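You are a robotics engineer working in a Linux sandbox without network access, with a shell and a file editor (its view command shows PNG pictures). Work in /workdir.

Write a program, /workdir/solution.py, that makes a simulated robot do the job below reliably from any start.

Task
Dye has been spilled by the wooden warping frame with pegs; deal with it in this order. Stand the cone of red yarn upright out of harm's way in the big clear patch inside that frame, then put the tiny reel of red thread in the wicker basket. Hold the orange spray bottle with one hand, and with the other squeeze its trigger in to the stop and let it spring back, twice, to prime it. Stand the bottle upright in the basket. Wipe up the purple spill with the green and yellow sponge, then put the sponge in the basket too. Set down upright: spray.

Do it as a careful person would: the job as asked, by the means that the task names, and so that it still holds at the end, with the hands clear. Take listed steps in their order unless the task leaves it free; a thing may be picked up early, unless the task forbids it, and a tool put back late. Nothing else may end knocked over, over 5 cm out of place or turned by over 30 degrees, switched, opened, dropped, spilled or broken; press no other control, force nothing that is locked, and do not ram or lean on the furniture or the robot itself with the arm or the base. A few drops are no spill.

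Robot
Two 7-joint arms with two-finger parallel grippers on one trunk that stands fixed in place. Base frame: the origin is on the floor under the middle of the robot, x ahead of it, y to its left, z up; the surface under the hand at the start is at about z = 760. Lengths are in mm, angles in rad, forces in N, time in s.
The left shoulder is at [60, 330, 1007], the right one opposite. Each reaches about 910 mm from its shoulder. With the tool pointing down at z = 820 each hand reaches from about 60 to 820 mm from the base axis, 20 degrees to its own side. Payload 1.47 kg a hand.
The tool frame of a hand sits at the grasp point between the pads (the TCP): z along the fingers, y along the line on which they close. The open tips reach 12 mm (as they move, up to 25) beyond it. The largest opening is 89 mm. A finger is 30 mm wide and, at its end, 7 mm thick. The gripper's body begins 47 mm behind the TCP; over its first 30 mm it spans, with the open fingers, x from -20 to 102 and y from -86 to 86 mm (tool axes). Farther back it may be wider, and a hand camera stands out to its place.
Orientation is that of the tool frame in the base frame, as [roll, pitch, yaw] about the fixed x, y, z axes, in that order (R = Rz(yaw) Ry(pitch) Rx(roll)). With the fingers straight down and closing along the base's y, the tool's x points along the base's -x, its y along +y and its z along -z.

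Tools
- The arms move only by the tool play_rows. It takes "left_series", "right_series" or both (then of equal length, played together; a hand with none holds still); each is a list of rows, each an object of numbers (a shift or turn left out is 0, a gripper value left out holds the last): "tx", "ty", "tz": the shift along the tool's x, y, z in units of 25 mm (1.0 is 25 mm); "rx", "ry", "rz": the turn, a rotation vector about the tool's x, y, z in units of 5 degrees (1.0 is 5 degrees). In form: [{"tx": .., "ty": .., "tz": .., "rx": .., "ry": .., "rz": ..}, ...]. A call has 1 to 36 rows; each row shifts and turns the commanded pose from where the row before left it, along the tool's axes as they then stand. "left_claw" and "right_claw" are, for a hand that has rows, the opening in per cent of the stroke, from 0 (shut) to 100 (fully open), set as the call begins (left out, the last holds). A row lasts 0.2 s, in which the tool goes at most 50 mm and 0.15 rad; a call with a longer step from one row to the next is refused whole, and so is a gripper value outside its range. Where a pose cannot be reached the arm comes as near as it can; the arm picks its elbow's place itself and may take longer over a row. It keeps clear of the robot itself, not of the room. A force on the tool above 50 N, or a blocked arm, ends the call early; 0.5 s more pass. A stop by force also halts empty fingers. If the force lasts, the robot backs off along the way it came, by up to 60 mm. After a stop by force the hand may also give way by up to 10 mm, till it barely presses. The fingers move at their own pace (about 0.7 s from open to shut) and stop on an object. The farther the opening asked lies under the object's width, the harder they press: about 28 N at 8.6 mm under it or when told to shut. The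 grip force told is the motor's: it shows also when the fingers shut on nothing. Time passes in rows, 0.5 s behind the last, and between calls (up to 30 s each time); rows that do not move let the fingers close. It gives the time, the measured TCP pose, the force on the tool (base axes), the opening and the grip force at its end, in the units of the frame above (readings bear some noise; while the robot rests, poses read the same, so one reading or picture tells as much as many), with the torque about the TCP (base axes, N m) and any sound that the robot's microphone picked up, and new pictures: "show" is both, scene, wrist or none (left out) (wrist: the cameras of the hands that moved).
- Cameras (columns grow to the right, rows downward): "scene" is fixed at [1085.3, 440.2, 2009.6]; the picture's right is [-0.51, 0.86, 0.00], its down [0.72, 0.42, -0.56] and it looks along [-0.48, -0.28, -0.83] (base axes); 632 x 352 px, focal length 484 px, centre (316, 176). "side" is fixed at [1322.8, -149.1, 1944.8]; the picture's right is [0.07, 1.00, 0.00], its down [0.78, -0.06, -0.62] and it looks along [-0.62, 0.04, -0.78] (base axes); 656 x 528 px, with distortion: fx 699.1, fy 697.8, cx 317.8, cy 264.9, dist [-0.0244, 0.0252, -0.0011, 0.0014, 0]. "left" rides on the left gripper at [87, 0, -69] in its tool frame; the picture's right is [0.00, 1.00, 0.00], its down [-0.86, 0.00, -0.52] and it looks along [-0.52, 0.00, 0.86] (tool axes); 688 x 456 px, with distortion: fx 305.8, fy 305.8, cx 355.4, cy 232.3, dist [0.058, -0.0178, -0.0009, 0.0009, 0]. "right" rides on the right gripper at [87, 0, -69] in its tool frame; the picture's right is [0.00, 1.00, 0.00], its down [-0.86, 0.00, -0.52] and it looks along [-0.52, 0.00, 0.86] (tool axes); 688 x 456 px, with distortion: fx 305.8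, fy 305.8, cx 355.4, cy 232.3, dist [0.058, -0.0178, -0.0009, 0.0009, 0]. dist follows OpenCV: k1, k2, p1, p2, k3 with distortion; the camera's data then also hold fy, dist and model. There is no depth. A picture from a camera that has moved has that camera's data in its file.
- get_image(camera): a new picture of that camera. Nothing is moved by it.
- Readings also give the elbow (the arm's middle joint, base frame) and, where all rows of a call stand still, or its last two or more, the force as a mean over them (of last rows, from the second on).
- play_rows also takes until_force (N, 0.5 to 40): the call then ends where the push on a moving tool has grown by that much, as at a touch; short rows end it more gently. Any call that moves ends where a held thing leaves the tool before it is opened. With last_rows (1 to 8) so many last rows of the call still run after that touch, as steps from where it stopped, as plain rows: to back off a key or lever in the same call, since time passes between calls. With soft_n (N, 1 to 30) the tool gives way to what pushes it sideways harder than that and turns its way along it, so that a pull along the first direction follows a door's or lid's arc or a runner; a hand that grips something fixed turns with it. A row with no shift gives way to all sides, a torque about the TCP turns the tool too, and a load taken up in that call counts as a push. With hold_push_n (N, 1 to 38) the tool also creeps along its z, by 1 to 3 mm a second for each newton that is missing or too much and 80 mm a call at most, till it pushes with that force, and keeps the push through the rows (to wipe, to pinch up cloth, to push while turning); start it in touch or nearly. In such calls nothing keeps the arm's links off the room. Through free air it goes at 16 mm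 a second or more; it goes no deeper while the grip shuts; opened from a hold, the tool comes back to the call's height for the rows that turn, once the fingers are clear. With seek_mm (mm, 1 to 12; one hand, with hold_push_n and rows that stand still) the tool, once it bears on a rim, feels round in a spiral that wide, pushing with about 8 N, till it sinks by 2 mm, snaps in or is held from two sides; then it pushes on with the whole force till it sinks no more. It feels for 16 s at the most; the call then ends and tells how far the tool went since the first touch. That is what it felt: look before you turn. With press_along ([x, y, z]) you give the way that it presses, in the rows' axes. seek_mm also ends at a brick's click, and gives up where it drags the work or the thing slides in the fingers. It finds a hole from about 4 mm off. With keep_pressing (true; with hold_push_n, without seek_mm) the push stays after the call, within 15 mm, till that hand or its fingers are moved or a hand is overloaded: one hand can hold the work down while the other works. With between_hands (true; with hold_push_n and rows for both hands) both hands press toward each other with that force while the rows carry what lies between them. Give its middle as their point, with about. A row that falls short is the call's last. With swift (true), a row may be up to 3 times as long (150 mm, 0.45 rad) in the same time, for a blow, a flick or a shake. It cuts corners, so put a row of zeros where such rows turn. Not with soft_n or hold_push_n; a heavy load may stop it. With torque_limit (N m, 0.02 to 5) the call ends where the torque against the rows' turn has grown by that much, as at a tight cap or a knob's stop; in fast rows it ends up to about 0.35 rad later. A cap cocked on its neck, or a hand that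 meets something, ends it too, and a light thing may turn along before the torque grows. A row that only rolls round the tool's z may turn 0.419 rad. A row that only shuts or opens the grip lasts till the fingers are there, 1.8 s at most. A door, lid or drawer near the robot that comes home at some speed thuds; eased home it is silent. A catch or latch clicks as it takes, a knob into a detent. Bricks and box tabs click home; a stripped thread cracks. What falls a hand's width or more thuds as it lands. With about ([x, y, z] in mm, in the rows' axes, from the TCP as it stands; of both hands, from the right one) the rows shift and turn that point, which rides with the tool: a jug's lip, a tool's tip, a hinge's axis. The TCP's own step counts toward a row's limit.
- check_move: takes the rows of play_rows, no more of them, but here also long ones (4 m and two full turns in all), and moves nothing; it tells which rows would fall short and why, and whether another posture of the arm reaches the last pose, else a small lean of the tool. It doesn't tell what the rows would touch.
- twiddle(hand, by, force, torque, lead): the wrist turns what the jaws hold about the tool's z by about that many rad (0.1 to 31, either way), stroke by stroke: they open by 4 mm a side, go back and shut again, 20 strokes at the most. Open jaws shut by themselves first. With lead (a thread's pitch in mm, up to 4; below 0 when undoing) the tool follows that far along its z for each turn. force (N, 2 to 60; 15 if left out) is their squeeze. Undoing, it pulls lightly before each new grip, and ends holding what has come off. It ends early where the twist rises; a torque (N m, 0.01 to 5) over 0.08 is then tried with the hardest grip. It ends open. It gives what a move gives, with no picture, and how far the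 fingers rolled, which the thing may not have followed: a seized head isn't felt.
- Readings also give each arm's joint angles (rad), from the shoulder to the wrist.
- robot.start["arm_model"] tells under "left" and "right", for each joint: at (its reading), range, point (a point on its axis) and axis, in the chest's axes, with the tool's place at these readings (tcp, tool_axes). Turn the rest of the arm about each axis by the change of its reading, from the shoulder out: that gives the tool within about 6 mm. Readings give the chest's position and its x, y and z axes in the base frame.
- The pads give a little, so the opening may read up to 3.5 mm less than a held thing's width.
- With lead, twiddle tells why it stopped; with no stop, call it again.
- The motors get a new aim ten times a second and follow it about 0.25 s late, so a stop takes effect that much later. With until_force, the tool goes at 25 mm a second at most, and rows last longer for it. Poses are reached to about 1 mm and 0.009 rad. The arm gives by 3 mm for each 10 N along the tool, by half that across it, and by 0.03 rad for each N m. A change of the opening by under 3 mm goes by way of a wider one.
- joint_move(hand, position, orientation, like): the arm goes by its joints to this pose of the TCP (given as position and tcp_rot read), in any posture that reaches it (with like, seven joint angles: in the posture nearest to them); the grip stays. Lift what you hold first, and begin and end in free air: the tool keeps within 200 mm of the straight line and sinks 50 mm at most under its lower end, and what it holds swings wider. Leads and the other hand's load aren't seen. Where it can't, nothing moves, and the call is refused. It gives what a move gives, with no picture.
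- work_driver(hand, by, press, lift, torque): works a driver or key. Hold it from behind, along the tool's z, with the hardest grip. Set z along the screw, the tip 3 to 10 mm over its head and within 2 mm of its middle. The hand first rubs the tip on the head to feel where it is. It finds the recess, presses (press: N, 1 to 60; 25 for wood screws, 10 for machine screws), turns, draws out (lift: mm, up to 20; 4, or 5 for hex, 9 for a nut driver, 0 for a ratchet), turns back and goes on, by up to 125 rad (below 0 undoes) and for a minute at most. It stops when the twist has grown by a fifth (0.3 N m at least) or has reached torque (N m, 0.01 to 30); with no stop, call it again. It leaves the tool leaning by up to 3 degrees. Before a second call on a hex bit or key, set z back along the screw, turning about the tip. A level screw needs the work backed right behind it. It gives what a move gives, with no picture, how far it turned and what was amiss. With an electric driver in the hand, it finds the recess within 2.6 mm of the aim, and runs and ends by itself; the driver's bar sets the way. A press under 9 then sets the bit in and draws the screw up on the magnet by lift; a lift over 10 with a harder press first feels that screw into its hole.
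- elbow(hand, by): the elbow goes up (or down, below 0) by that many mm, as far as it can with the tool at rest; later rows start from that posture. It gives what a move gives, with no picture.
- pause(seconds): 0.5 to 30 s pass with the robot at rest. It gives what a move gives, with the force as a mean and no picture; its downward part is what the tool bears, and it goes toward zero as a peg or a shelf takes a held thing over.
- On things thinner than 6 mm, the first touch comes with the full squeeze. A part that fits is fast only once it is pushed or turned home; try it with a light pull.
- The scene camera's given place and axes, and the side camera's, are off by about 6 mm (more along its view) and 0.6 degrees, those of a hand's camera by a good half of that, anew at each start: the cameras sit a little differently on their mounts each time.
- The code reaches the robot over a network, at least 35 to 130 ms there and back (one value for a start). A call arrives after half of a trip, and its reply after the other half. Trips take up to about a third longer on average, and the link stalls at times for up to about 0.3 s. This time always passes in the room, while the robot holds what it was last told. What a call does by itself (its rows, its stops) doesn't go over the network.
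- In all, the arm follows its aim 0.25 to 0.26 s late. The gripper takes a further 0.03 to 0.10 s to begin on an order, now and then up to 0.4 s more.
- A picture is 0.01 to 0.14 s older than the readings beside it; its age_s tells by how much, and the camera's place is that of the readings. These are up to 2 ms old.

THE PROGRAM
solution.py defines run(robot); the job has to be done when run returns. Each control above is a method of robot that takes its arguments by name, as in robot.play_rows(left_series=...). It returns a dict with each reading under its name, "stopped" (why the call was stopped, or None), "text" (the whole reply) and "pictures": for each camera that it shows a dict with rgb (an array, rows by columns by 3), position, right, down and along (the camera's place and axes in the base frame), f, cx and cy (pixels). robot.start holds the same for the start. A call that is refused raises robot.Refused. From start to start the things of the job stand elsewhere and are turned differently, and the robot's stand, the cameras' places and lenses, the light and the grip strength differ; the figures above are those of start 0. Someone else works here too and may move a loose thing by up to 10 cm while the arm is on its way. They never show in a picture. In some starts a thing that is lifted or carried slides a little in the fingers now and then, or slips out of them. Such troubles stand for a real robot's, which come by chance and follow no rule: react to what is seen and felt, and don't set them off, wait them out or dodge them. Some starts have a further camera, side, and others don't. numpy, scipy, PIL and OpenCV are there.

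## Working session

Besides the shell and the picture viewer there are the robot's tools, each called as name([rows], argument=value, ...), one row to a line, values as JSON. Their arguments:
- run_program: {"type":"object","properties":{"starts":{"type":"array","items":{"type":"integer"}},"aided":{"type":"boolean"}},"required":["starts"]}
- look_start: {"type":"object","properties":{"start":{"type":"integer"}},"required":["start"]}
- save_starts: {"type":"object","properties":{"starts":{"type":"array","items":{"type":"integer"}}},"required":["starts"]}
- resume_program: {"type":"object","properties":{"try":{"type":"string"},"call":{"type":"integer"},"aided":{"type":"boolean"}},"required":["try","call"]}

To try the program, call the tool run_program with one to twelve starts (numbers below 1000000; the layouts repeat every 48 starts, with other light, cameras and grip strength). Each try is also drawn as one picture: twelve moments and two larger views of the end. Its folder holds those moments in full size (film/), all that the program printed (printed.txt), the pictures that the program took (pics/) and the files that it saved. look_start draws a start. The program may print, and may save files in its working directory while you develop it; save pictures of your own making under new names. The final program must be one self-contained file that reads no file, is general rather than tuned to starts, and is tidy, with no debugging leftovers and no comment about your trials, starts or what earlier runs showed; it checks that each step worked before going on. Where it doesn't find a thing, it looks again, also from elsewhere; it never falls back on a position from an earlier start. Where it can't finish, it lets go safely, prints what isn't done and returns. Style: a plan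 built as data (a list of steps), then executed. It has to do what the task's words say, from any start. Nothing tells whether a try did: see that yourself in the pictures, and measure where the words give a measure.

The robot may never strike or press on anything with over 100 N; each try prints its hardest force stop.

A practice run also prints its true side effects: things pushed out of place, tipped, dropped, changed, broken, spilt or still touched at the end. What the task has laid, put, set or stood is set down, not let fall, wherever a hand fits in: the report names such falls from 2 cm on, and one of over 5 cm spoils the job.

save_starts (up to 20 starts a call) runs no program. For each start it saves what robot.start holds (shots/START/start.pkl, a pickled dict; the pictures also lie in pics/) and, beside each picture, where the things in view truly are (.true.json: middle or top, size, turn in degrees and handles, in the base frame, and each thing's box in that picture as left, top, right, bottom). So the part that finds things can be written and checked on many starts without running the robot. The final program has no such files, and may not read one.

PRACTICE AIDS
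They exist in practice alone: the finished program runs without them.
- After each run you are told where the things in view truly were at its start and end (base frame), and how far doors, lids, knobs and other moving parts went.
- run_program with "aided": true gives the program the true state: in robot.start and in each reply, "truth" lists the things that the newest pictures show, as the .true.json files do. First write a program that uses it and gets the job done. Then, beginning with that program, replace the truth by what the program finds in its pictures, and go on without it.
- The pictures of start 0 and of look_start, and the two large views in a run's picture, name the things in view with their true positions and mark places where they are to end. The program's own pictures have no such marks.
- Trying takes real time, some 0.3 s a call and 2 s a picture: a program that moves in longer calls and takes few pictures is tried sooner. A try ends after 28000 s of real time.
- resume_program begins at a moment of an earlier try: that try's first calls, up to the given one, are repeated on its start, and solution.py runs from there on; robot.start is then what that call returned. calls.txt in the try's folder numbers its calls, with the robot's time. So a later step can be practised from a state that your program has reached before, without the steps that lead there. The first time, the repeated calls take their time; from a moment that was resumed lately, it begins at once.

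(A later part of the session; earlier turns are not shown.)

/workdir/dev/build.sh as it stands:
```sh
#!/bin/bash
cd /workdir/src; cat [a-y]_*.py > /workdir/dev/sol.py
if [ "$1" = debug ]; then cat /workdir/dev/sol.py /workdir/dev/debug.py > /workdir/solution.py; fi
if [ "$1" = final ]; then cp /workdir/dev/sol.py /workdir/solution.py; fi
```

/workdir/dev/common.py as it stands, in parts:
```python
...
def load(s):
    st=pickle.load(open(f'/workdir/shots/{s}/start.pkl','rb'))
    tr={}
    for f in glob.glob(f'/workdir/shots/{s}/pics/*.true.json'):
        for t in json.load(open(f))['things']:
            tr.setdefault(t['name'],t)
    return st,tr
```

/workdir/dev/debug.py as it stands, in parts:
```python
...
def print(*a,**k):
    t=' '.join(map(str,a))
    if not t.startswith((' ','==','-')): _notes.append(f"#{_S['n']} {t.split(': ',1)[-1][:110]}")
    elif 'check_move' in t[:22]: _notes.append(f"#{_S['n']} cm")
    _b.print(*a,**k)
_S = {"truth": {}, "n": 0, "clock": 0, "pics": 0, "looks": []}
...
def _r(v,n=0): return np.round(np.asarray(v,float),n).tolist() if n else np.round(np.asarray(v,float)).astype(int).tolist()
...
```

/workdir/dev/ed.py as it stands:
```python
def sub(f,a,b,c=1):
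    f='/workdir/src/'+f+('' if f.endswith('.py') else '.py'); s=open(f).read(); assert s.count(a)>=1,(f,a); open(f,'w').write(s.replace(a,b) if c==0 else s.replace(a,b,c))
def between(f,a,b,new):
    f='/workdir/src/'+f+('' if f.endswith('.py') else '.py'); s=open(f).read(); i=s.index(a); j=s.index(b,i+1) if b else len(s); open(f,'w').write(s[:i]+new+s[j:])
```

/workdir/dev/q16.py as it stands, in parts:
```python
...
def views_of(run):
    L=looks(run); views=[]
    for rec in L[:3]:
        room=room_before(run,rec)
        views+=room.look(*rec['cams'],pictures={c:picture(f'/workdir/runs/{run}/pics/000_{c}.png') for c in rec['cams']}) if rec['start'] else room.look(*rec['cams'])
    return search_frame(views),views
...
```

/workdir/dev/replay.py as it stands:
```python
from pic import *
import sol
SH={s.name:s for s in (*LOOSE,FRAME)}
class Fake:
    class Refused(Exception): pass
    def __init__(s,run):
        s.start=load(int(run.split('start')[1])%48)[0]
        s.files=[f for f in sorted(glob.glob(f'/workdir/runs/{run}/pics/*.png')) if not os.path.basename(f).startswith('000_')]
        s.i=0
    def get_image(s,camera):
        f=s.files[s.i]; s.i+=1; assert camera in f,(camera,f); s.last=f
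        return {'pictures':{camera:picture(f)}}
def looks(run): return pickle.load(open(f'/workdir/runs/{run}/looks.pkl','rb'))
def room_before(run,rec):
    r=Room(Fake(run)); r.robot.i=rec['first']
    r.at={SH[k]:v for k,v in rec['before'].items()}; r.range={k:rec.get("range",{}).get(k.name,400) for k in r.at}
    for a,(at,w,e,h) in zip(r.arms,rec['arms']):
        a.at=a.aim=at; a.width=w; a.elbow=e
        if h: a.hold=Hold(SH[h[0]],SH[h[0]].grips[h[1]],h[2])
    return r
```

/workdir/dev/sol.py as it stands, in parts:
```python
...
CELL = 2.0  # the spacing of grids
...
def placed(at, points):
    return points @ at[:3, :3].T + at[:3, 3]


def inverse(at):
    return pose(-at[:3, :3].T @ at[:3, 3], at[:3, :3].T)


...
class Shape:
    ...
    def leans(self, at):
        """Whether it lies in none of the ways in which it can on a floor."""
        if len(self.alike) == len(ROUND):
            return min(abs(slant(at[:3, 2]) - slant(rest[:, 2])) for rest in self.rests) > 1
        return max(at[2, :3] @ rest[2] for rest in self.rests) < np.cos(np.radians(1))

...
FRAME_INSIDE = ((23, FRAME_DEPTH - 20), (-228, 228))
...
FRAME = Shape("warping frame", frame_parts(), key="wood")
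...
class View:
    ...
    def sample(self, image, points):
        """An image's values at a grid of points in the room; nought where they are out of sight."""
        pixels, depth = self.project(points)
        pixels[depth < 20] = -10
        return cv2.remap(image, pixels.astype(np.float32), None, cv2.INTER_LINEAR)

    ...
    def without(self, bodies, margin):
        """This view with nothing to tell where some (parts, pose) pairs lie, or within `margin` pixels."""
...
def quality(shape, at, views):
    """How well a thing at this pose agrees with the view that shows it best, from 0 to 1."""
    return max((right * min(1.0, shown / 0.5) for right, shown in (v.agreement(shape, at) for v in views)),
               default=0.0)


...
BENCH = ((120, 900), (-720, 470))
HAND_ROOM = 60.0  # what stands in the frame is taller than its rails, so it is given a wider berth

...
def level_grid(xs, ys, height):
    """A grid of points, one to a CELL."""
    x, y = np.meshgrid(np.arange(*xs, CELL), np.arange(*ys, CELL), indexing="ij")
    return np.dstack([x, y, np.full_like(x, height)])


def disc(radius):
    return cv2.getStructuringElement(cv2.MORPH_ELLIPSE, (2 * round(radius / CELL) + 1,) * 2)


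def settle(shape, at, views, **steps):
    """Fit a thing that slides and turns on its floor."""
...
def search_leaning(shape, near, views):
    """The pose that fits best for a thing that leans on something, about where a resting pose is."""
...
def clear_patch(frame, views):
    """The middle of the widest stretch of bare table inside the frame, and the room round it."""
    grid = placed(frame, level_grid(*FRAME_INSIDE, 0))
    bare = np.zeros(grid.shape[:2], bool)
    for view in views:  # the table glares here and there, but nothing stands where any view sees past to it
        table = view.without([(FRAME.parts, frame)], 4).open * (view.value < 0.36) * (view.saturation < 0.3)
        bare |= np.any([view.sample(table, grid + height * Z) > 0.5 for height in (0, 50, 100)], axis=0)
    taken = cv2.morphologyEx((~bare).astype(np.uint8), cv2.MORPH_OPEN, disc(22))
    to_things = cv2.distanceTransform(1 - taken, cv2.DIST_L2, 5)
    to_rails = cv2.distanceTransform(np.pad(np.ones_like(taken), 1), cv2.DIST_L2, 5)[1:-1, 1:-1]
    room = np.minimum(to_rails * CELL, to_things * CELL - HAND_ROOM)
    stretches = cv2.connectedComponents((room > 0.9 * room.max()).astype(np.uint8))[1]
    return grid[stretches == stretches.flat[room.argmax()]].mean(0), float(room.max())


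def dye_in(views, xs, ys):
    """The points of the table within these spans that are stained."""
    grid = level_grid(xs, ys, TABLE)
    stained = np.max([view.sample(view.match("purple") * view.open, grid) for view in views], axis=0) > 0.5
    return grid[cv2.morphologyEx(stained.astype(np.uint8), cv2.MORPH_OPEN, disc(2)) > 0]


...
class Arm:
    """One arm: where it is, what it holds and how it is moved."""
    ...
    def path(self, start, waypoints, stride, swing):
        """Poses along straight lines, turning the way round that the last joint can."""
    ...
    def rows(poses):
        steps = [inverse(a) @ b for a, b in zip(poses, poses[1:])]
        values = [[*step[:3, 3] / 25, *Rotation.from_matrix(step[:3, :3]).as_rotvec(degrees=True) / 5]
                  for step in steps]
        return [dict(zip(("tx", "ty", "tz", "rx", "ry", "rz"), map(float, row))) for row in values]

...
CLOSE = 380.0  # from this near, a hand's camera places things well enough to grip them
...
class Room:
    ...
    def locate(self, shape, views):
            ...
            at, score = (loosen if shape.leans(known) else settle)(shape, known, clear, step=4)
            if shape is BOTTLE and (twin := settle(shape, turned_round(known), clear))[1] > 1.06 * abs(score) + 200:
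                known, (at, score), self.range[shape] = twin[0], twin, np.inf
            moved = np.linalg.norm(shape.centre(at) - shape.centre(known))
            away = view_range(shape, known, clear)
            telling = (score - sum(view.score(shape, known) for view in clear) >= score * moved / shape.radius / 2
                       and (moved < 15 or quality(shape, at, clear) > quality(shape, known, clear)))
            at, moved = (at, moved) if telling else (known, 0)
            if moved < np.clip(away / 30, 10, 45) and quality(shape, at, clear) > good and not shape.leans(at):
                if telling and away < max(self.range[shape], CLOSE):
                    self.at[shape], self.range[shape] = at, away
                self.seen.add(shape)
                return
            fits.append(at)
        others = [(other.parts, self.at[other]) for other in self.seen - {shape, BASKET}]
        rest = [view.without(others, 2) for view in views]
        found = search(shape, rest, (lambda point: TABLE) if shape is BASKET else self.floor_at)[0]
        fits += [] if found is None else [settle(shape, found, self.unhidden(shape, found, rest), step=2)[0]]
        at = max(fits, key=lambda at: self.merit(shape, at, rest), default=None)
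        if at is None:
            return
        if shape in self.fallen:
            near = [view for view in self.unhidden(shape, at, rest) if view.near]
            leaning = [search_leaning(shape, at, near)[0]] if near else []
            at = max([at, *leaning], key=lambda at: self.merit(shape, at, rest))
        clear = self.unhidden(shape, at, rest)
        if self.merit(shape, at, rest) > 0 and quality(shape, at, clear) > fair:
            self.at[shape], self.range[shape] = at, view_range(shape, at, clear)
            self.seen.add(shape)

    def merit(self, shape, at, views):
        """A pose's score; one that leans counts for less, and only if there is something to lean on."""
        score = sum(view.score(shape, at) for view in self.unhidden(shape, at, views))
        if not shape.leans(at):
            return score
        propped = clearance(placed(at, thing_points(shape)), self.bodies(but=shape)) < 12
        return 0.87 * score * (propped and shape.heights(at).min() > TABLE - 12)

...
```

View /workdir/dev/r2.png

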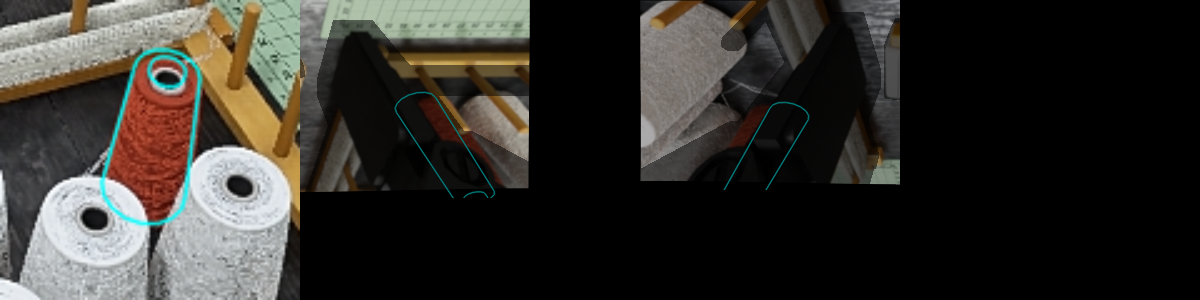

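View /workdir/dev/r.png

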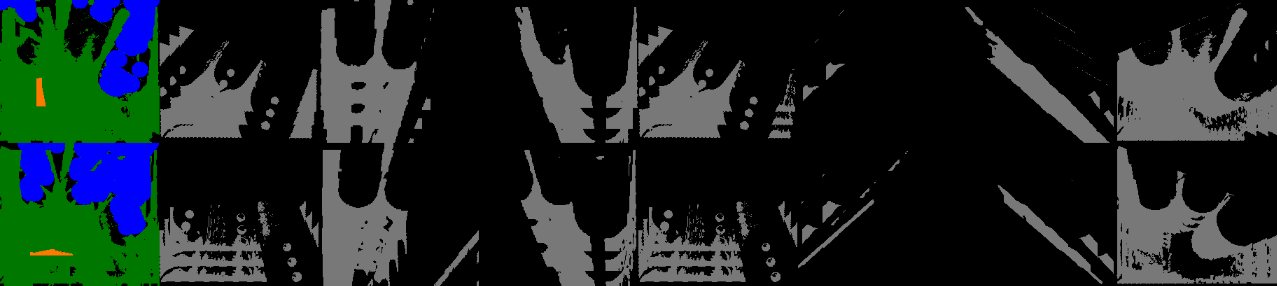

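```bash
cd /workdir/dev; cat > q19.py <<'EOF'
from q16 import *
def cp(frame, views, heights, thr, sig, blur, lev):
    grid = placed(frame, level_grid(*FRAME_INSIDE, 0))
    bare = np.zeros(grid.shape[:2], bool)
    for view in views:
        table = view.without([(FRAME.parts, frame)], 4).open * (cv2.GaussianBlur(view.value,(0,0),sig) < thr) * (view.saturation < 0.3)
        bare|=np.any([view.sample(table, grid + h*Z) > 0.5 for h in heights],axis=0)
    taken = (cv2.GaussianBlur(np.float32(bare),(0,0),blur/CELL)<lev).astype(np.uint8)
    to_things = cv2.distanceTransform(1 - taken, cv2.DIST_L2, 5)
    to_rails = cv2.distanceTransform(np.pad(np.ones_like(taken), 1), cv2.DIST_L2, 5)[1:-1, 1:-1]
    room = np.minimum(to_rails * CELL, to_things * CELL - HAND_ROOM)
    stretches = cv2.connectedComponents((room > 0.9 * room.max()).astype(np.uint8))[1]
    return placed(inverse(frame),grid[stretches == stretches.flat[room.argmax()]].mean(0))[:2].round().astype(int).tolist(), round(float(room.max()))
for run in sorted(os.path.basename(d) for d in glob.glob(f'/workdir/runs/{sys.argv[1]}') if os.path.exists(d+'/looks.pkl')):
    F,V=views_of(run); print(run[4:],*[cp(F,V,(0,50,100),*p) for p in ((.36,.1,20,.4),(.38,2,20,.4),(.42,2,20,.4),(.38,2,25,.5),(.42,2,25,.5))])
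EOF
(python3 q19.py '023*' > a0.txt & python3 q19.py '024*' > a1.txt; wait); cat a0.txt a1.txt
```

```text
start25 ([123, 106], 104) ([125, 108], 106) ([127, 108], 108) ([123, 108], 104) ([126, 108], 106)
start35 ([111, 97], 92) ([112, 96], 92) ([115, 95], 96) ([110, 99], 91) ([114, 98], 94)
start37 ([122, 102], 103) ([125, 101], 105) ([138, 106], 116) ([123, 103], 104) ([135, 108], 115)
start38 ([113, 87], 94) ([114, 88], 94) ([115, 87], 96) ([113, 89], 93) ([113, 90], 94)
start41 ([110, 98], 90) ([110, 98], 91) ([112, 99], 92) ([109, 100], 90) ([111, 100], 91)
start42 ([116, 95], 96) ([117, 94], 98) ([118, 94], 98) ([116, 97], 96) ([117, 97], 98)
start43 ([109, 95], 90) ([110, 97], 91) ([111, 96], 92) ([109, 97], 89) ([110, 97], 90)
start44 ([114, 97], 94) ([114, 98], 95) ([116, 97], 97) ([113, 98], 94) ([115, 98], 96)
start45 ([115, 93], 96) ([116, 94], 96) ([117, 94], 98) ([114, 97], 95) ([116, 96], 96)
start46 ([117, 100], 98) ([118, 100], 98) ([119, 99], 100) ([117, 101], 96) ([119, 98], 98)
start47 ([117, 89], 98) ([118, 88], 98) ([120, 82], 100) ([117, 91], 98) ([118, 88], 99)
start26 ([115, 90], 96) ([116, 92], 97) ([118, 92], 99) ([116, 92], 96) ([118, 92], 98)
start47 ([117, 87], 98) ([118, 86], 99) ([120, 79], 100) ([117, 89], 98) ([119, 82], 100)
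start48 ([118, 100], 98) ([118, 100], 99) ([121, 99], 101) ([117, 101], 98) ([120, 99], 100)
start49 ([115, 93], 96) ([116, 93], 96) ([118, 93], 98) ([114, 96], 95) ([116, 95], 97)
start50 ([121, 86], 102) ([124, 86], 105) ([126, 85], 107) ([122, 88], 103) ([125, 87], 106)
start51 ([117, 101], 98) ([117, 101], 98) ([119, 100], 98) ([116, 102], 96) ([118, 100], 98)
start52 ([115, 79], 96) ([115, 79], 96) ([117, 76], 98) ([113, 82], 95) ([115, 79], 96)
start53 ([114, 98], 96) ([116, 96], 97) ([118, 96], 99) ([115, 98], 96) ([118, 96], 98)
start54 ([121, 100], 102) ([142, 108], 119) ([166, 107], 122) ([142, 108], 118) ([164, 108], 122)
start55 ([114, 97], 94) ([113, 96], 94) ([114, 97], 95) ([112, 99], 92) ([114, 98], 94)
start56 ([115, 96], 96) ([115, 99], 96) ([116, 98], 97) ([114, 100], 94) ([115, 100], 96)
start57 ([119, 89], 100) ([120, 91], 100) ([121, 92], 102) ([118, 95], 99) ([120, 93], 101)
```

```bash
cd /workdir/dev; cat > /tmp/e1.py <<'EOF'
from ed import *
sub('e_find','''    taken = cv2.morphologyEx((~bare).astype(np.uint8), cv2.MORPH_OPEN, disc(22))
    to_things = cv2.distanceTransform(1 - taken, cv2.DIST_L2, 5)
    to_rails = cv2.distanceTransform(np.pad(np.ones_like(taken), 1), cv2.DIST_L2, 5)[1:-1, 1:-1]
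''','''    free = np.uint8(cv2.GaussianBlur(np.float32(bare), (0, 0), 20 / CELL) > 0.4)
    to_things = cv2.distanceTransform(free, cv2.DIST_L2, 5)
    to_rails = cv2.distanceTransform(np.pad(np.ones_like(free), 1), cv2.DIST_L2, 5)[1:-1, 1:-1]
''')
sub('e_find','HAND_ROOM = 60.0','HAND_ROOM = 75.0')
sub('e_find','''def disc(radius):
    return cv2.getStructuringElement(cv2.MORPH_ELLIPSE, (2 * round(radius / CELL) + 1,) * 2)


''','')
sub('e_find','''    return grid[cv2.morphologyEx(stained.astype(np.uint8), cv2.MORPH_OPEN, disc(2)) > 0]''','''    speck = cv2.getStructuringElement(cv2.MORPH_CROSS, (3, 3))
    return grid[cv2.morphologyEx(np.uint8(stained), cv2.MORPH_OPEN, speck) > 0]''')
sub('g_room','''            if moved < np.clip(away / 30, 10, 45) and quality(shape, at, clear) > good and not shape.leans(at):''','''            needed = fair if away > 2 * max(self.range[shape], CLOSE) else good
            if moved < np.clip(away / 30, 10, 45) and quality(shape, at, clear) > needed and not shape.leans(at):''')
sub('g_room','''            leaning = [search_leaning(shape, at, near)[0]] if near else []
            at = max([at, *leaning], key=lambda at: self.merit(shape, at, rest))
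''','''            if near and shape.leans(leaning := search_leaning(shape, at, near)[0]):
                at = max(at, leaning, key=lambda at: self.merit(shape, at, rest))
''')
EOF
PYTHONPATH=. python3 /tmp/e1.py; bash build.sh debug
cat > q19.py <<'EOF'
from q16 import *
for run in sorted(os.path.basename(d) for d in glob.glob(f'/workdir/runs/{sys.argv[1]}') if os.path.exists(d+'/looks.pkl')):
    F,V=views_of(run); p,f=clear_patch(F,V); print(run[9:],placed(inverse(F),p)[:2].round().astype(int).tolist(),round(f),end='; ')
EOF
(python3 q19.py '023*' > a0.txt & python3 q19.py '024*' > a1.txt; wait); cat a0.txt a1.txt; echo; python3 reg.py '024_*' | grep -v scene; python3 mock.py 0 2
```

```text
25 [116, 111] 97; 35 [103, 105] 84; 37 [115, 107] 96; 38 [105, 94] 86; 41 [102, 105] 82; 42 [108, 100] 89; 43 [101, 101] 82; 44 [105, 105] 86; 45 [107, 100] 88; 46 [110, 106] 90; 47 [109, 95] 90; 26 [107, 97] 88; 47 [109, 93] 90; 48 [110, 105] 90; 49 [107, 101] 88; 50 [114, 91] 94; 51 [110, 107] 90; 52 [107, 86] 88; 53 [107, 103] 88; 54 [114, 105] 94; 55 [106, 105] 86; 56 [107, 102] 88; 57 [111, 96] 92; 
024_start26 [-2.  0.]
024_start47 [ 5.5 -6.5]
024_start48 [-2.  -0.5]
024_start49 [-4.5  2. ] #180thre26
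024_start50 [-5.5 -5.5]
024_start51 [3.5 1. ]
024_start52 [-5.  1.]
024_start53 [-5.  -3.5]
024_start54 [-2.5 -6. ] #131spon31
024_start55 [2. 1.]
024_start56 [2.5 6. ]
024_start57 [-5. -1.]
spray bottle 243 [ 3.   6.1 10.8]
sponge 305 [ 3.6  6.5 10.5]
cone of red yarn 140 [3.  5.4 8.7]
reel of red thread 271 [ 3.7  8.9 22. ]
wicker basket 291 [ 3.7  6.8 11.5]
The job is done.
0 18s calls 122 rows 1014 pics 40 l takes cone(40,0,5), l takes reel(30,0,15), r takes spra(10,0,7), l takes spra(10,0,7), l takes spon(10,15,25) [[35.0, -35.0, 8.0], [-36.0, -36.0, 8.0], [17.0, 17.0, 23.0]]
The job is done.
1 19s calls 139 rows 1118 pics 45 l takes cone(40,0,5), l takes reel(20,0,15), r takes spra(0,0,7), l takes spra(10,0,7), r takes spon(30,15,25), l takes spon(0,0,25) [[-40.0, -40.0, 8.0], [-36.0, 36.0, 8.0], [21.0, -21.0, 8.0]]
```

```bash
cd /workdir/dev; sed -i 's/^HAND_ROOM = 75.0/HAND_ROOM = 66.0/' ../src/e_find.py; cat > mkdrop.py <<'EOF'
import sys,json,glob
# start:thing:caller:share ... -> drops.py
T={}
for a in sys.argv[1:]:
    n,thing,who,f=a.split(':'); c=None
    for p in glob.glob(f'/workdir/shots/{int(n)%48}/**/*.true.json',recursive=True):
        d=json.load(open(p))
        for t in (d if isinstance(d,list) else d.get('things',d)):
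            if t['name']=='wicker basket': c=tuple(round(v) for v in t['centre'][:2])
    T[c]=(thing,who,float(f))
open('drops.py','w').write(f'''
_DROPS={T!r}
_play=Arm.play
def _dplay(arm,rows,**o):
    if 'drop' not in _S:
        b=_S['truth'].get('wicker basket'); _S['drop']=b and _DROPS.get(tuple(round(v) for v in b['centre'][:2]))
    d=_S['drop']; st=[fr.name for fr in _tb.extract_stack()]
    if d and arm.hold and d[0] in arm.hold.shape.name and 'travel' in st and d[1] in st and (d[1]!='put' or 'fetch' not in st) and len(rows)>8:
        _S['drop']=None
        if (s:=_play(arm,rows[:max(1,int(len(rows)*d[2]))],**o)): return s
        print('TEST DROP',_r(arm.at[:3,3]))
        _play(arm,[{{'tx':0.0}}]*2,**{{arm.side+'_claw':min(100,(arm.width+14)/.89)}}); _play(arm,[{{'tx':0.0}}]*2,**{{arm.side+'_claw':0.0}})
        arm.aim=arm.at
        return 'stopped: the held thing left the tool'
    return _play(arm,rows,**o)
Arm.play=_dplay
''')
print(len(T))
EOF
python3 mkdrop.py 60:cone:put:0.4 61:cone:put:0.55 62:cone:put:0.7 63:cone:put:0.85 64:bottle:put:0.3 65:bottle:put:0.55 66:bottle:put:0.75 67:bottle:put:0.95 68:sponge:put:0.7 69:sponge:put:0.95 70:reel:put:0.6 71:reel:put:0.85
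echo 'if [ "$1" = drops ]; then cat /workdir/dev/sol.py /workdir/dev/debug.py /workdir/dev/drops.py > /workdir/solution.py; fi' >> build.sh; bash build.sh drops; python3 -c "import ast;ast.parse(open('/workdir/solution.py').read())"
```

```text
12
```

run_program(starts=[60,61,62,63,64,65,66,67,68,69,70,71], aided=true)

```text
start 60: the program ran to its end; ended at 417 s after 217 calls; force stops 0; side effects: none; picture: runs/025_start60/film.png
truly, at the start (base frame, mm): small yarn cone middle [486.0, 53.0, 847.0], turned 175.0 degrees; space inside the warping board top [750.0, 70.0, 760.0], turned -90.0 degrees; thread spool middle [396.0, -266.0, 781.0], turned 118.0 degrees; wicker basket middle [406.0, 251.0, 805.0], turned -179.0 degrees; stain remover spray middle [318.0, -357.0, 872.0], turned -67.0 degrees; stain remover spray trigger middle [305.0, -329.0, 940.0], turned to -0.0 degrees (shut 0.0, open 20.0); basket top [406.0, 251.0, 768.0], turned -179.0 degrees; sponge middle [341.0, -122.0, 776.0]
truly, at the end (base frame, mm): small yarn cone middle [750.0, 47.0, 847.0], turned -169.0 degrees; space inside the warping board top [750.0, 70.0, 760.0], turned -90.0 degrees; thread spool middle [454.0, 210.0, 789.0], turned 148.0 degrees; wicker basket middle [406.0, 251.0, 805.0], turned -179.0 degrees; stain remover spray middle [367.0, 224.0, 880.0], turned -44.0 degrees; stain remover spray trigger middle [345.0, 245.0, 948.0], turned to -0.0 degrees (shut 0.0, open 20.0); basket top [406.0, 251.0, 768.0], turned -179.0 degrees; sponge middle [422.0, 272.0, 785.0]
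truly, parts that move: stain remover spray trigger turns from 0 (shut) to 20 (open) degrees: -0 at the start, -0 to 20 on the way, -0 at the end; yarn scale tare button slides from 0 (shut) to 2 (open) mm: -0 at the start, -0 to -0 on the way, -0 at the end
-----------------------------------------------------------------------------------------------------------------------------------------------------------------------------------------------------------------------------------------------------------------------------------------------------------------------------------------------------------------------------------------------------------------------------------------------------------------------------------------------------------------------------------------------------------------------------------------------------------------------------------------------------------------------------------------------------------------------------------------------------------------------------------------------------------------------------------------------------------------------------------------------------------------------------------------------------------------------------------------------------------------------------------------------------------------------------------------------------------------------------------------------------------------------------------------------------------------------------------------------------------------------------------------------------------------------------------------------------------------------------------------------------------------------------------------------------------------------------------------------------------------------------------------------------------------------------------------------------------------------------------------------------------------------------------------------------------------------------------------------------------------------------------------------------------------------------------------------------------------------------------------------------------------------------------------------------------------------------------------------------------------------------------------------------------------------------------------------------------------------------------------------------------------------------------------------------------------------------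--------------------------------------------------------------------------------------------------------------------------------------------------------------------------------------------------
#29 TEST DROP [539, 60, 1076] | #32 the cone of red yarn slipped out of the fingers | #55 the cone of red yarn touched something on its way | #217 The job is done.

start 61: the program ran to its end; ended at 424 s after 226 calls; force stops 0; side effects: none; picture: runs/025_start61/film.png
truly, at the start (base frame, mm): small yarn cone middle [500.0, 30.0, 847.0], turned -90.0 degrees; space inside the warping board top [750.0, 70.0, 760.0], turned -90.0 degrees; thread spool middle [296.0, -312.0, 781.0], turned 29.0 degrees; wicker basket middle [361.0, 218.0, 805.0], turned -72.0 degrees; stain remover spray middle [441.0, -292.0, 872.0], turned -65.0 degrees; stain remover spray trigger middle [428.0, -265.0, 940.0], turned to -0.0 degrees (shut 0.0, open 20.0); basket top [361.0, 218.0, 768.0], turned -72.0 degrees; sponge middle [301.0, -111.0, 776.0]
truly, at the end (base frame, mm): small yarn cone middle [731.0, 58.0, 847.0], turned -79.0 degrees; space inside the warping board top [750.0, 70.0, 760.0], turned -90.0 degrees; thread spool middle [383.0, 271.0, 789.0], turned -31.0 degrees; wicker basket middle [360.0, 220.0, 805.0], turned -72.0 degrees; stain remover spray middle [321.0, 253.0, 880.0], turned -116.0 degrees; stain remover spray trigger middle [334.0, 280.0, 948.0], turned to -0.0 degrees (shut 0.0, open 20.0); basket top [360.0, 220.0, 768.0], turned -72.0 degrees; sponge middle [385.0, 209.0, 784.0]; yarn scale tare button middle [594.0, 705.0, 781.0], slid to -0.0 (shut 0.0, open 2.0)
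truly, parts that move: stain remover spray trigger turns from 0 (shut) to 20 (open) degrees: -0 at the start, -0 to 20 on the way, -0 at the end; yarn scale tare button slides from 0 (shut) to 2 (open) mm: -0 at the start, -0 to -0 on the way, -0 at the end
-----------------------------------------------------------------------------------------------------------------------------------------------------------------------------------------------------------------------------------------------------------------------------------------------------------------------------------------------------------------------------------------------------------------------------------------------------------------------------------------------------------------------------------------------------------------------------------------------------------------------------------------------------------------------------------------------------------------------------------------------------------------------------------------------------------------------------------------------------------------------------------------------------------------------------------------------------------------------------------------------------------------------------------------------------------------------------------------------------------------------------------------------------------------------------------------------------------------------------------------------------------------------------------------------------------------------------------------------------------------------------------------------------------------------------------------------------------------------------------------------------------------------------------------------------------------------------------------------------------------------------------------------------------------------------------------------------------------------------------------------------------------------------------------------------------------------------------------------------------------------------------------------------------------------------------------------------------------------------------------------------------------------------------------------------------------------------------------------------------------------------------------------------------------------------------------------------------------------------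-----------------------------------------------------------------------------------------------------------------------------------------------------------------------------------------
#28 TEST DROP [624, 45, 1075] | #30 the left arm stopped: the held thing left the tool | #47 cm | #48 cm | #117 the spray bottle slid in the fingers | #226 The job is done.

start 62: the program ran to its end; ended at 359 s after 182 calls; force stops 0; side effects: feed cone was dropped, not set down; small yarn cone was let fall 17 cm into its place; picture: runs/025_start62/film.png
truly, at the start (base frame, mm): small yarn cone middle [466.0, 63.0, 847.0], turned 10.0 degrees; space inside the warping board top [750.0, 70.0, 760.0], turned -90.0 degrees; thread spool middle [386.0, -211.0, 781.0], turned 29.0 degrees; wicker basket middle [402.0, 252.0, 805.0], turned 166.0 degrees; stain remover spray middle [456.0, -395.0, 872.0], turned -19.0 degrees; stain remover spray trigger middle [427.0, -386.0, 940.0], turned to -0.0 degrees (shut 0.0, open 20.0); basket top [402.0, 252.0, 768.0], turned 166.0 degrees; sponge middle [316.0, 23.0, 776.0]; taut yarn hank middle [626.0, -50.0, 813.0], turned -90.0 degrees
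truly, at the end (base frame, mm): small yarn cone middle [710.0, 52.0, 847.0], turned 13.0 degrees; space inside the warping board top [750.0, 70.0, 760.0], turned -90.0 degrees; thread spool middle [430.0, 192.0, 789.0], turned 23.0 degrees; wicker basket middle [402.0, 252.0, 805.0], turned 166.0 degrees; stain remover spray middle [354.0, 231.0, 880.0], turned -59.0 degrees; stain remover spray trigger middle [338.0, 257.0, 948.0], turned to -0.0 degrees (shut 0.0, open 20.0); basket top [402.0, 252.0, 768.0], turned 166.0 degrees; sponge middle [425.0, 264.0, 784.0]; yarn scale tare button middle [594.0, 705.0, 781.0], slid to -0.0 (shut 0.0, open 2.0)
truly, parts that move: stain remover spray trigger turns from 0 (shut) to 20 (open) degrees: -0 at the start, -0 to 20 on the way, -0 at the end; yarn scale tare button slides from 0 (shut) to 2 (open) mm: -0 at the start, -0 to -0 on the way, -0 at the end
----------------------------------------------------------------------------------------------------------------------------------------------------------------------------------------------------------------------------------------------------------------------------------------------------------------------------------------------------------------------------------------------------------------------------------------------------------------------------------------------------------------------------------------------------------------------------------------------------------------------------------------------------------------------------------------------------------------------------------------------------------------------------------------------------------------------------------------------------------------------------------------------------------------------------------------------------------------------------------------------------------------------------------------------------------------------------------------------------------------------------------------------------------------------------------------------------------------------------------------------------------------------------------------------------------------------------------------------------------------------------------------------------------------------------------------------------------------------------------------------------------------------------------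-----------------------------------------------------------------------------------------------------------------------------------------------------------------------------------------------------------------------------------------------------------------------------------------------------------------------------------------------------------------------------------------------------------------------------------------------------------------------------------------------------------------------------------------------------------------------------------------------------------------------------------------------------------------------------------------------------------------------------------------------------------------------------------------------------------------------------------------------------------------------------------------------------------------------------------------------------
#28 TEST DROP [708, 54, 1077] | #31 the cone of red yarn slipped out of the fingers | #182 The job is done.

start 63: the program ran to its end; ended at 392 s after 185 calls; force stops 0; side effects: feed cone was dropped, not set down; small yarn cone was let fall 12 cm into its place; picture: runs/025_start63/film.png
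truly, at the start (base frame, mm): small yarn cone middle [503.0, 102.0, 847.0], turned -46.0 degrees; space inside the warping board top [800.0, 120.0, 760.0], turned -90.0 degrees; thread spool middle [378.0, -141.0, 781.0], turned -139.0 degrees; wicker basket middle [450.0, 308.0, 805.0], turned 29.0 degrees; stain remover spray middle [493.0, -236.0, 872.0], turned -112.0 degrees; stain remover spray trigger middle [504.0, -208.0, 940.0], turned to -0.0 degrees (shut 0.0, open 20.0); basket top [450.0, 308.0, 768.0], turned 29.0 degrees; sponge middle [395.0, 22.0, 776.0]; taut yarn hank middle [676.0, 0.0, 813.0], turned -90.0 degrees
truly, at the end (base frame, mm): small yarn cone middle [803.0, 153.0, 847.0], turned -45.0 degrees; space inside the warping board top [800.0, 120.0, 760.0], turned -90.0 degrees; thread spool middle [435.0, 251.0, 789.0], turned 175.0 degrees; wicker basket middle [450.0, 308.0, 805.0], turned 29.0 degrees; stain remover spray middle [403.0, 329.0, 880.0], turned -106.0 degrees; stain remover spray trigger middle [411.0, 359.0, 948.0], turned to -0.0 degrees (shut 0.0, open 20.0); basket top [450.0, 308.0, 768.0], turned 29.0 degrees; sponge middle [473.0, 301.0, 784.0]
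truly, parts that move: stain remover spray trigger turns from 0 (shut) to 20 (open) degrees: -0 at the start, -0 to 20 on the way, -0 at the end
----------------------------------------------------------------------------------------------------------------------------------------------------------------------------------------------------------------------------------------------------------------------------------------------------------------------------------------------------------------------------------------------------------------------------------------------------------------------------------------------------------------------------------------------------------------------------------------------------------------------------------------------------------------------------------------------------------------------------------------------------------------------------------------------------------------------------------------------------------------------------------------------------------------------------------------------------------------------------------------------------------------------------------------------------------------------------------------------------------------------------------------------------------------------------------------------------------------------------------------------------------------------------------------------------------------------------------------------------------------------------------------------------------------------------------------------------------------------------------------------------------------------------------------------------------------------------------------------------------------------------------------------------------------------------------------------------------------------------------------------------------------------------------------------------------------------------------------------------------------------------------------------------------------------------------------------------------------------------------------------------------------------------------------------------------------------------------------------------------------------------------------------------------------------------------------------------------------------------------------------------------------------------------------------------------------------------------------------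-----------------------------------------------------------------------------------
#28 TEST DROP [798, 155, 1032] | #31 the cone of red yarn slipped out of the fingers | #117 the spray bottle touched something on its way | #185 The job is done.

start 64: the program ran to its end; ended at 369 s after 194 calls; force stops 0; side effects: none; picture: runs/025_start64/film.png
truly, at the start (base frame, mm): small yarn cone middle [437.0, 72.0, 847.0], turned -44.0 degrees; space inside the warping board top [750.0, 120.0, 760.0], turned -90.0 degrees; thread spool middle [354.0, -259.0, 781.0], turned 12.0 degrees; wicker basket middle [399.0, 277.0, 805.0], turned -51.0 degrees; stain remover spray middle [437.0, -234.0, 872.0], turned 125.0 degrees; stain remover spray trigger middle [454.0, -259.0, 940.0], turned to -0.0 degrees (shut 0.0, open 20.0); basket top [399.0, 277.0, 768.0], turned -51.0 degrees; sponge middle [310.0, 28.0, 776.0]; taut yarn hank middle [626.0, 0.0, 813.0], turned -90.0 degrees
truly, at the end (base frame, mm): small yarn cone middle [743.0, 96.0, 848.0], turned -59.0 degrees; space inside the warping board top [750.0, 120.0, 760.0], turned -90.0 degrees; thread spool middle [393.0, 224.0, 789.0], turned -69.0 degrees; wicker basket middle [399.0, 277.0, 805.0], turned -51.0 degrees; stain remover spray middle [348.0, 278.0, 880.0], turned 81.0 degrees; stain remover spray trigger middle [343.0, 247.0, 948.0], turned to -0.0 degrees (shut 0.0, open 20.0); basket top [399.0, 277.0, 768.0], turned -51.0 degrees; sponge middle [422.0, 276.0, 784.0]
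truly, parts that move: stain remover spray trigger turns from 0 (shut) to 20 (open) degrees: -0 at the start, -0 to 20 on the way, -0 at the end
----------------------------------------------------------------------------------------------------------------------------------------------------------------------------------------------------------------------------------------------------------------------------------------------------------------------------------------------------------------------------------------------------------------------------------------------------------------------------------------------------------------------------------------------------------------------------------------------------------------------------------------------------------------------------------------------------------------------------------------------------------------------------------------------------------------------------------------------------------------------------------------------------------------------------------------------------------------------------------------------------------------------------------------------------------------------------------------------------------------------------------------------------------------------------------------------------------------------------------------------------------------------------------------------------------------------------------------------------------------------------------------------------------------------------------------------------------------------------------------------------------------------------------------------------------------------------------------------------------------------------------------------------------------------------------------------------------------------------------------------------------------------------------------------------------------------------------------------------------------------------------------------------------------------------------------------------------------------------------------------------------------------------------------------------------------------------------------------------------------------------------------------------------------------------------------------------------------------------------------------------------------------------------------------------------------------------------------------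--------------------------------------------------------------------------------
#100 TEST DROP [404, 70, 988] | #102 the left arm stopped: the held thing left the tool | #107 the spray bottle touched something on its way | #194 The job is done.

start 65: the program ran to its end; ended at 838 s after 468 calls; force stops 0; side effects: stain spray tipped; sponge on the floor; stain spray on the floor; stain spray was dropped, not set down; sponge was laid on the spill, not wiped over it; picture: runs/025_start65/film.png
truly, at the start (base frame, mm): small yarn cone middle [546.0, 56.0, 847.0], turned -26.0 degrees; space inside the warping board top [800.0, 70.0, 760.0], turned -90.0 degrees; thread spool middle [353.0, -121.0, 781.0], turned -97.0 degrees; wicker basket middle [460.0, 230.0, 805.0], turned -90.0 degrees; stain remover spray middle [518.0, -439.0, 872.0], turned 123.0 degrees; stain remover spray trigger middle [534.0, -465.0, 940.0], turned to -0.0 degrees (shut 0.0, open 20.0); basket top [460.0, 230.0, 768.0], turned -90.0 degrees; sponge middle [351.0, -24.0, 776.0]; taut yarn hank middle [676.0, -50.0, 813.0], turned -90.0 degrees
truly, at the end (base frame, mm): small yarn cone middle [796.0, 43.0, 848.0], turned -11.0 degrees; space inside the warping board top [800.0, 70.0, 760.0], turned -90.0 degrees; thread spool middle [499.0, 188.0, 789.0], turned -53.0 degrees; wicker basket middle [460.0, 230.0, 805.0], turned -90.0 degrees; stain remover spray middle [265.0, -190.0, 22.0], turned 113.0 degrees; stain remover spray trigger middle [215.0, -245.0, 16.0], turned to -0.0 degrees (shut 0.0, open 20.0); basket top [460.0, 230.0, 768.0], turned -90.0 degrees; sponge middle [350.0, 52.0, 16.0]
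truly, parts that move: stain remover spray trigger turns from 0 (shut) to 20 (open) degrees: -0 at the start, -0 to 20 on the way, -0 at the end
-------------------------------------------------------------------------------------------------------------------------------------------------------------------------------------------------------------------------------------------------------------------------------------------------------------------------------------------------------------------------------------------------------------------------------------------------------------------------------------------------------------------------------------------------------------------------------------------------------------------------------------------------------------------------------------------------------------------------------------------------------------------------------------------------------------------------------------------------------------------------------------------------------------------------------------------------------------------------------------------------------------------------------------------------------------------------------------------------------------------------------------------------------------------------------------------------------------------------------------------------------------------------------------------------------------------------------------------------------------------------------------------------------------------------------------------------------------------------------------------------------------------------------------------------------------------------------------------------------------------------------------------------------------------------------------------------------------------------------------------------------------------------------------------------------------------------------------------------------------------------------------------------------------
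#118 TEST DROP [432, -2, 1084] | #121 the spray bottle slipped out of the fingers | #155 the spray bottle is not to be seen | #186 the spray bottle is not to be seen | #217 the spray bottle is not to be seen | #248 the spray bottle is not to be seen | #279 the spray bottle is not to be seen | #311 the spray bottle is not to be seen | #342 the spray bottle is not to be seen | #373 the spray bottle is not to be seen | #405 the spray bottle is not to be seen | #436 the spray bottle is not to be seen | #467 the spray bottle is not to be seen | #468 stand the spray bottle in the basket; wipe up the spill; put the sponge in the basket; see that all is still i

start 66: the program ran to its end; ended at 378 s after 202 calls; force stops 0; side effects: none; picture: runs/025_start66/film.png
truly, at the start (base frame, mm): small yarn cone middle [299.0, -125.0, 847.0], turned 88.0 degrees; space inside the warping board top [700.0, 70.0, 760.0], turned -90.0 degrees; thread spool middle [250.0, 84.0, 781.0], turned 152.0 degrees; wicker basket middle [369.0, 255.0, 805.0], turned -85.0 degrees; stain remover spray middle [455.0, -231.0, 872.0], turned 56.0 degrees; stain remover spray trigger middle [438.0, -257.0, 940.0], turned to -0.0 degrees (shut 0.0, open 20.0); basket top [369.0, 255.0, 768.0], turned -85.0 degrees; sponge middle [326.0, -2.0, 776.0]; taut yarn hank middle [576.0, -50.0, 813.0], turned -90.0 degrees
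truly, at the end (base frame, mm): small yarn cone middle [688.0, 45.0, 847.0], turned 118.0 degrees; space inside the warping board top [700.0, 70.0, 760.0], turned -90.0 degrees; thread spool middle [332.0, 207.0, 789.0], turned -98.0 degrees; wicker basket middle [369.0, 255.0, 805.0], turned -85.0 degrees; stain remover spray middle [340.0, 288.0, 880.0], turned -130.0 degrees; stain remover spray trigger middle [360.0, 311.0, 948.0], turned to -0.0 degrees (shut 0.0, open 20.0); basket top [369.0, 255.0, 768.0], turned -85.0 degrees; sponge middle [390.0, 233.0, 790.0]
truly, parts that move: stain remover spray trigger turns from 0 (shut) to 20 (open) degrees: -0 at the start, -0 to 20 on the way, -0 at the end; yarn scale tare button slides from 0 (shut) to 2 (open) mm: -0 at the start, -0 to -0 on the way, -0 at the end
-----------------------------------------------------------------------------------------------------------------------------------------------------------------------------------------------------------------------------------------------------------------------------------------------------------------------------------------------------------------------------------------------------------------------------------------------------------------------------------------------------------------------------------------------------------------------------------------------------------------------------------------------------------------------------------------------------------------------------------------------------------------------------------------------------------------------------------------------------------------------------------------------------------------------------------------------------------------------------------------------------------------------------------------------------------------------------------------------------------------------------------------------------------------------------------------------------------------------------------------------------------------------------------------------------------------------------------------------------------------------------------------------------------------------------------------------------------------------------------------------------------------------------------------------------------------------------------------------------------------------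-----------------------------------------------------------------------------------------------------------------------------------------------------------------------------------------------------------------------------------------------------------------------------------------------------------------------------------------------------------------------------------------------------------------------------------------------------------------------------------------------------------------------------------------------------------------------------------------------------------------------------------------------------------------------------------------------------------------------------------------------------------------------------------------------------
#122 TEST DROP [362, 176, 1087] | #124 the left arm stopped: the held thing left the tool | #129 the spray bottle touched something on its way | #202 The job is done.

start 67: the program ran to its end; ended at 358 s after 182 calls; force stops 0; side effects: stain spray was dropped, not set down; picture: runs/025_start67/film.png
truly, at the start (base frame, mm): small yarn cone middle [532.0, 14.0, 847.0], turned 148.0 degrees; space inside the warping board top [800.0, 70.0, 760.0], turned -90.0 degrees; thread spool middle [376.0, -279.0, 781.0], turned 134.0 degrees; wicker basket middle [461.0, 257.0, 805.0], turned 72.0 degrees; stain remover spray middle [440.0, -247.0, 872.0], turned -96.0 degrees; stain remover spray trigger middle [443.0, -216.0, 940.0], turned to -0.0 degrees (shut 0.0, open 20.0); basket top [461.0, 257.0, 768.0], turned 72.0 degrees; sponge middle [382.0, -1.0, 776.0]
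truly, at the end (base frame, mm): small yarn cone middle [786.0, 43.0, 847.0], turned 163.0 degrees; space inside the warping board top [800.0, 70.0, 760.0], turned -90.0 degrees; thread spool middle [487.0, 205.0, 789.0], turned 134.0 degrees; wicker basket middle [460.0, 255.0, 805.0], turned 73.0 degrees; stain remover spray middle [416.0, 235.0, 880.0], turned -59.0 degrees; stain remover spray trigger middle [400.0, 261.0, 948.0], turned to -0.0 degrees (shut 0.0, open 20.0); basket top [460.0, 255.0, 768.0], turned 73.0 degrees; sponge middle [483.0, 268.0, 784.0]
truly, parts that move: stain remover spray trigger turns from 0 (shut) to 20 (open) degrees: -0 at the start, -0 to 20 on the way, -0 at the end
-------------------------------------------------------------------------------------------------------------------------------------------------------------------------------------------------------------------------------------------------------------------------------------------------------------------------------------------------------------------------------------------------------------------------------------------------------------------------------------------------------------------------------------------------------------------------------------------------------------------------------------------------------------------------------------------------------------------------------------------------------------------------------------------------------------------------------------------------------------------------------------------------------------------------------------------------------------------------------------------------------------------------------------------------------------------------------------------------------------------------------------------------------------------------------------------------------------------------------------------------------------------------------------------------------------------------------------------------------------------------------------------------------------------------------------------------------------------------------------------------------------------------------------------------------------------------------------------------------------------------------------------------------------------------------------------------------------------------------------------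---------------------------------------------------------------------------------------------------------------------------------------------------------------------------------------------------------------------------------------------------------------------------------------------------------------------------------------------------------------------------------------------------------------------------------------------------------------------------------------------------------------------------------------------------------------------------------------------------------------------------------------------------------------------------------------------------------------------------
#40 cm | #41 cm | #115 TEST DROP [420, 228, 1082] | #118 the spray bottle slipped out of the fingers | #182 The job is done.

start 68: the program ran to its end; ended at 415 s after 214 calls; force stops 0; side effects: none; picture: runs/025_start68/film.png
truly, at the start (base frame, mm): small yarn cone middle [465.0, 9.0, 847.0], turned 140.0 degrees; space inside the warping board top [750.0, 20.0, 760.0], turned -90.0 degrees; thread spool middle [276.0, -93.0, 781.0], turned 76.0 degrees; wicker basket middle [402.0, 207.0, 805.0], turned 99.0 degrees; stain remover spray middle [488.0, -287.0, 872.0], turned 159.0 degrees; stain remover spray trigger middle [516.0, -298.0, 940.0], turned to -0.0 degrees (shut 0.0, open 20.0); basket top [402.0, 207.0, 768.0], turned 99.0 degrees; sponge middle [355.0, -185.0, 776.0]; taut yarn hank middle [626.0, -100.0, 813.0], turned -90.0 degrees
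truly, at the end (base frame, mm): small yarn cone middle [740.0, 5.0, 848.0], turned 141.0 degrees; space inside the warping board top [750.0, 20.0, 760.0], turned -90.0 degrees; thread spool middle [367.0, 161.0, 789.0], turned 10.0 degrees; wicker basket middle [402.0, 207.0, 805.0], turned 99.0 degrees; stain remover spray middle [365.0, 241.0, 880.0], turned -125.0 degrees; stain remover spray trigger middle [383.0, 266.0, 948.0], turned to -0.0 degrees (shut 0.0, open 20.0); basket top [402.0, 207.0, 768.0], turned 99.0 degrees; sponge middle [422.0, 189.0, 784.0]
truly, parts that move: stain remover spray trigger turns from 0 (shut) to 20 (open) degrees: -0 at the start, -0 to 20 on the way, -0 at the end; yarn scale tare button slides from 0 (shut) to 2 (open) mm: -0 at the start, -0 to -0 on the way, -0 at the end
---------------------------------------------------------------------------------------------------------------------------------------------------------------------------------------------------------------------------------------------------------------------------------------------------------------------------------------------------------------------------------------------------------------------------------------------------------------------------------------------------------------------------------------------------------------------------------------------------------------------------------------------------------------------------------------------------------------------------------------------------------------------------------------------------------------------------------------------------------------------------------------------------------------------------------------------------------------------------------------------------------------------------------------------------------------------------------------------------------------------------------------------------------------------------------------------------------------------------------------------------------------------------------------------------------------------------------------------------------------------------------------------------------------------------------------------------------------------------------------------------------------------------------------------------------------------------------------------------------------------------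-----------------------------------------------------------------------------------------------------------------------------------------------------------------------------------------------------------------------------------------------------------------------------------------------------------------------------------------------------------------------------------------------------------------------------------------------------------------------------------------------------------------------------------------------------------------------------------------------------------------------------------------------------------------------------------------------------------------------------------------------------------------------------------------------------------------------
#78 the spray bottle touched something on its way | #186 TEST DROP [425, 159, 960] | #189 the sponge slid in the fingers | #214 The job is done.

start 69: the program ran to its end; ended at 353 s after 186 calls; force stops 0; side effects: sponge was dropped, not set down; picture: runs/025_start69/film.png
truly, at the start (base frame, mm): small yarn cone middle [447.0, 70.0, 847.0], turned -26.0 degrees; space inside the warping board top [700.0, 120.0, 760.0], turned -90.0 degrees; thread spool middle [265.0, -90.0, 781.0], turned 34.0 degrees; wicker basket middle [343.0, 273.0, 805.0], turned 166.0 degrees; stain remover spray middle [447.0, -380.0, 872.0], turned -43.0 degrees; stain remover spray trigger middle [424.0, -360.0, 940.0], turned to -0.0 degrees (shut 0.0, open 20.0); basket top [343.0, 273.0, 768.0], turned 166.0 degrees; sponge middle [300.0, 24.0, 776.0]; taut yarn hank middle [576.0, 0.0, 813.0], turned -90.0 degrees
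truly, at the end (base frame, mm): small yarn cone middle [672.0, 93.0, 847.0], turned -11.0 degrees; space inside the warping board top [700.0, 120.0, 760.0], turned -90.0 degrees; thread spool middle [375.0, 224.0, 789.0], turned 34.0 degrees; wicker basket middle [343.0, 273.0, 805.0], turned 166.0 degrees; stain remover spray middle [295.0, 257.0, 880.0], turned -59.0 degrees; stain remover spray trigger middle [279.0, 283.0, 948.0], turned to -0.0 degrees (shut 0.0, open 20.0); basket top [343.0, 273.0, 768.0], turned 166.0 degrees; sponge middle [376.0, 292.0, 802.0]
truly, parts that move: stain remover spray trigger turns from 0 (shut) to 20 (open) degrees: -0 at the start, -0 to 20 on the way, -0 at the end; yarn scale tare button slides from 0 (shut) to 2 (open) mm: -0 at the start, -0 to -0 on the way, -0 at the end
------------------------------------------------------------------------------------------------------------------------------------------------------------------------------------------------------------------------------------------------------------------------------------------------------------------------------------------------------------------------------------------------------------------------------------------------------------------------------------------------------------------------------------------------------------------------------------------------------------------------------------------------------------------------------------------------------------------------------------------------------------------------------------------------------------------------------------------------------------------------------------------------------------------------------------------------------------------------------------------------------------------------------------------------------------------------------------------------------------------------------------------------------------------------------------------------------------------------------------------------------------------------------------------------------------------------------------------------------------------------------------------------------------------------------------------------------------------------------------------------------------------------------------------------------------------------------------------------------------------------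----------------------------------------------------------------------------------------------------------------------------------------------------------------------------------------------------------------------------------------------------------------------------------------------------------------------------------------------------------------------------------------------------------------------------------------------------------------------------------------------------------------------------------------------------------------------------------------------------------------------------------------------------------------------------------------------------------------------------------------------------------------------------------------------------------------------------------------------------------------------
#169 TEST DROP [375, 273, 1077] | #172 the sponge slipped out of the fingers | #186 The job is done.

start 70: the program ran to its end; ended at 477 s after 246 calls; force stops 0; side effects: none; picture: runs/025_start70/film.png
truly, at the start (base frame, mm): small yarn cone middle [453.0, -33.0, 847.0], turned 155.0 degrees; space inside the warping board top [700.0, 20.0, 760.0], turned -90.0 degrees; thread spool middle [315.0, -247.0, 781.0], turned -10.0 degrees; wicker basket middle [309.0, 208.0, 805.0], turned 49.0 degrees; stain remover spray middle [315.0, -486.0, 872.0], turned 85.0 degrees; stain remover spray trigger middle [312.0, -516.0, 940.0], turned to -0.0 degrees (shut 0.0, open 20.0); basket top [309.0, 208.0, 768.0], turned 49.0 degrees; sponge middle [327.0, -41.0, 776.0]; taut yarn hank middle [576.0, -100.0, 813.0], turned -90.0 degrees; yarn snippet middle [688.0, 5.0, 761.0]
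truly, at the end (base frame, mm): small yarn cone middle [681.0, -5.0, 847.0], turned 142.0 degrees; space inside the warping board top [700.0, 20.0, 760.0], turned -90.0 degrees; thread spool middle [253.0, 207.0, 782.0], turned 87.0 degrees; wicker basket middle [309.0, 208.0, 805.0], turned 49.0 degrees; stain remover spray middle [315.0, 257.0, 880.0], turned -176.0 degrees; stain remover spray trigger middle [346.0, 259.0, 948.0], turned to -0.0 degrees (shut 0.0, open 20.0); basket top [309.0, 208.0, 768.0], turned 49.0 degrees; sponge middle [311.0, 180.0, 784.0]; yarn scale tare button middle [544.0, 655.0, 781.0], slid to -0.0 (shut 0.0, open 2.0)
truly, parts that move: stain remover spray trigger turns from 0 (shut) to 20 (open) degrees: -0 at the start, -0 to 20 on the way, -0 at the end; yarn scale tare button slides from 0 (shut) to 2 (open) mm: -0 at the start, -0 to -0 on the way, -0 at the end
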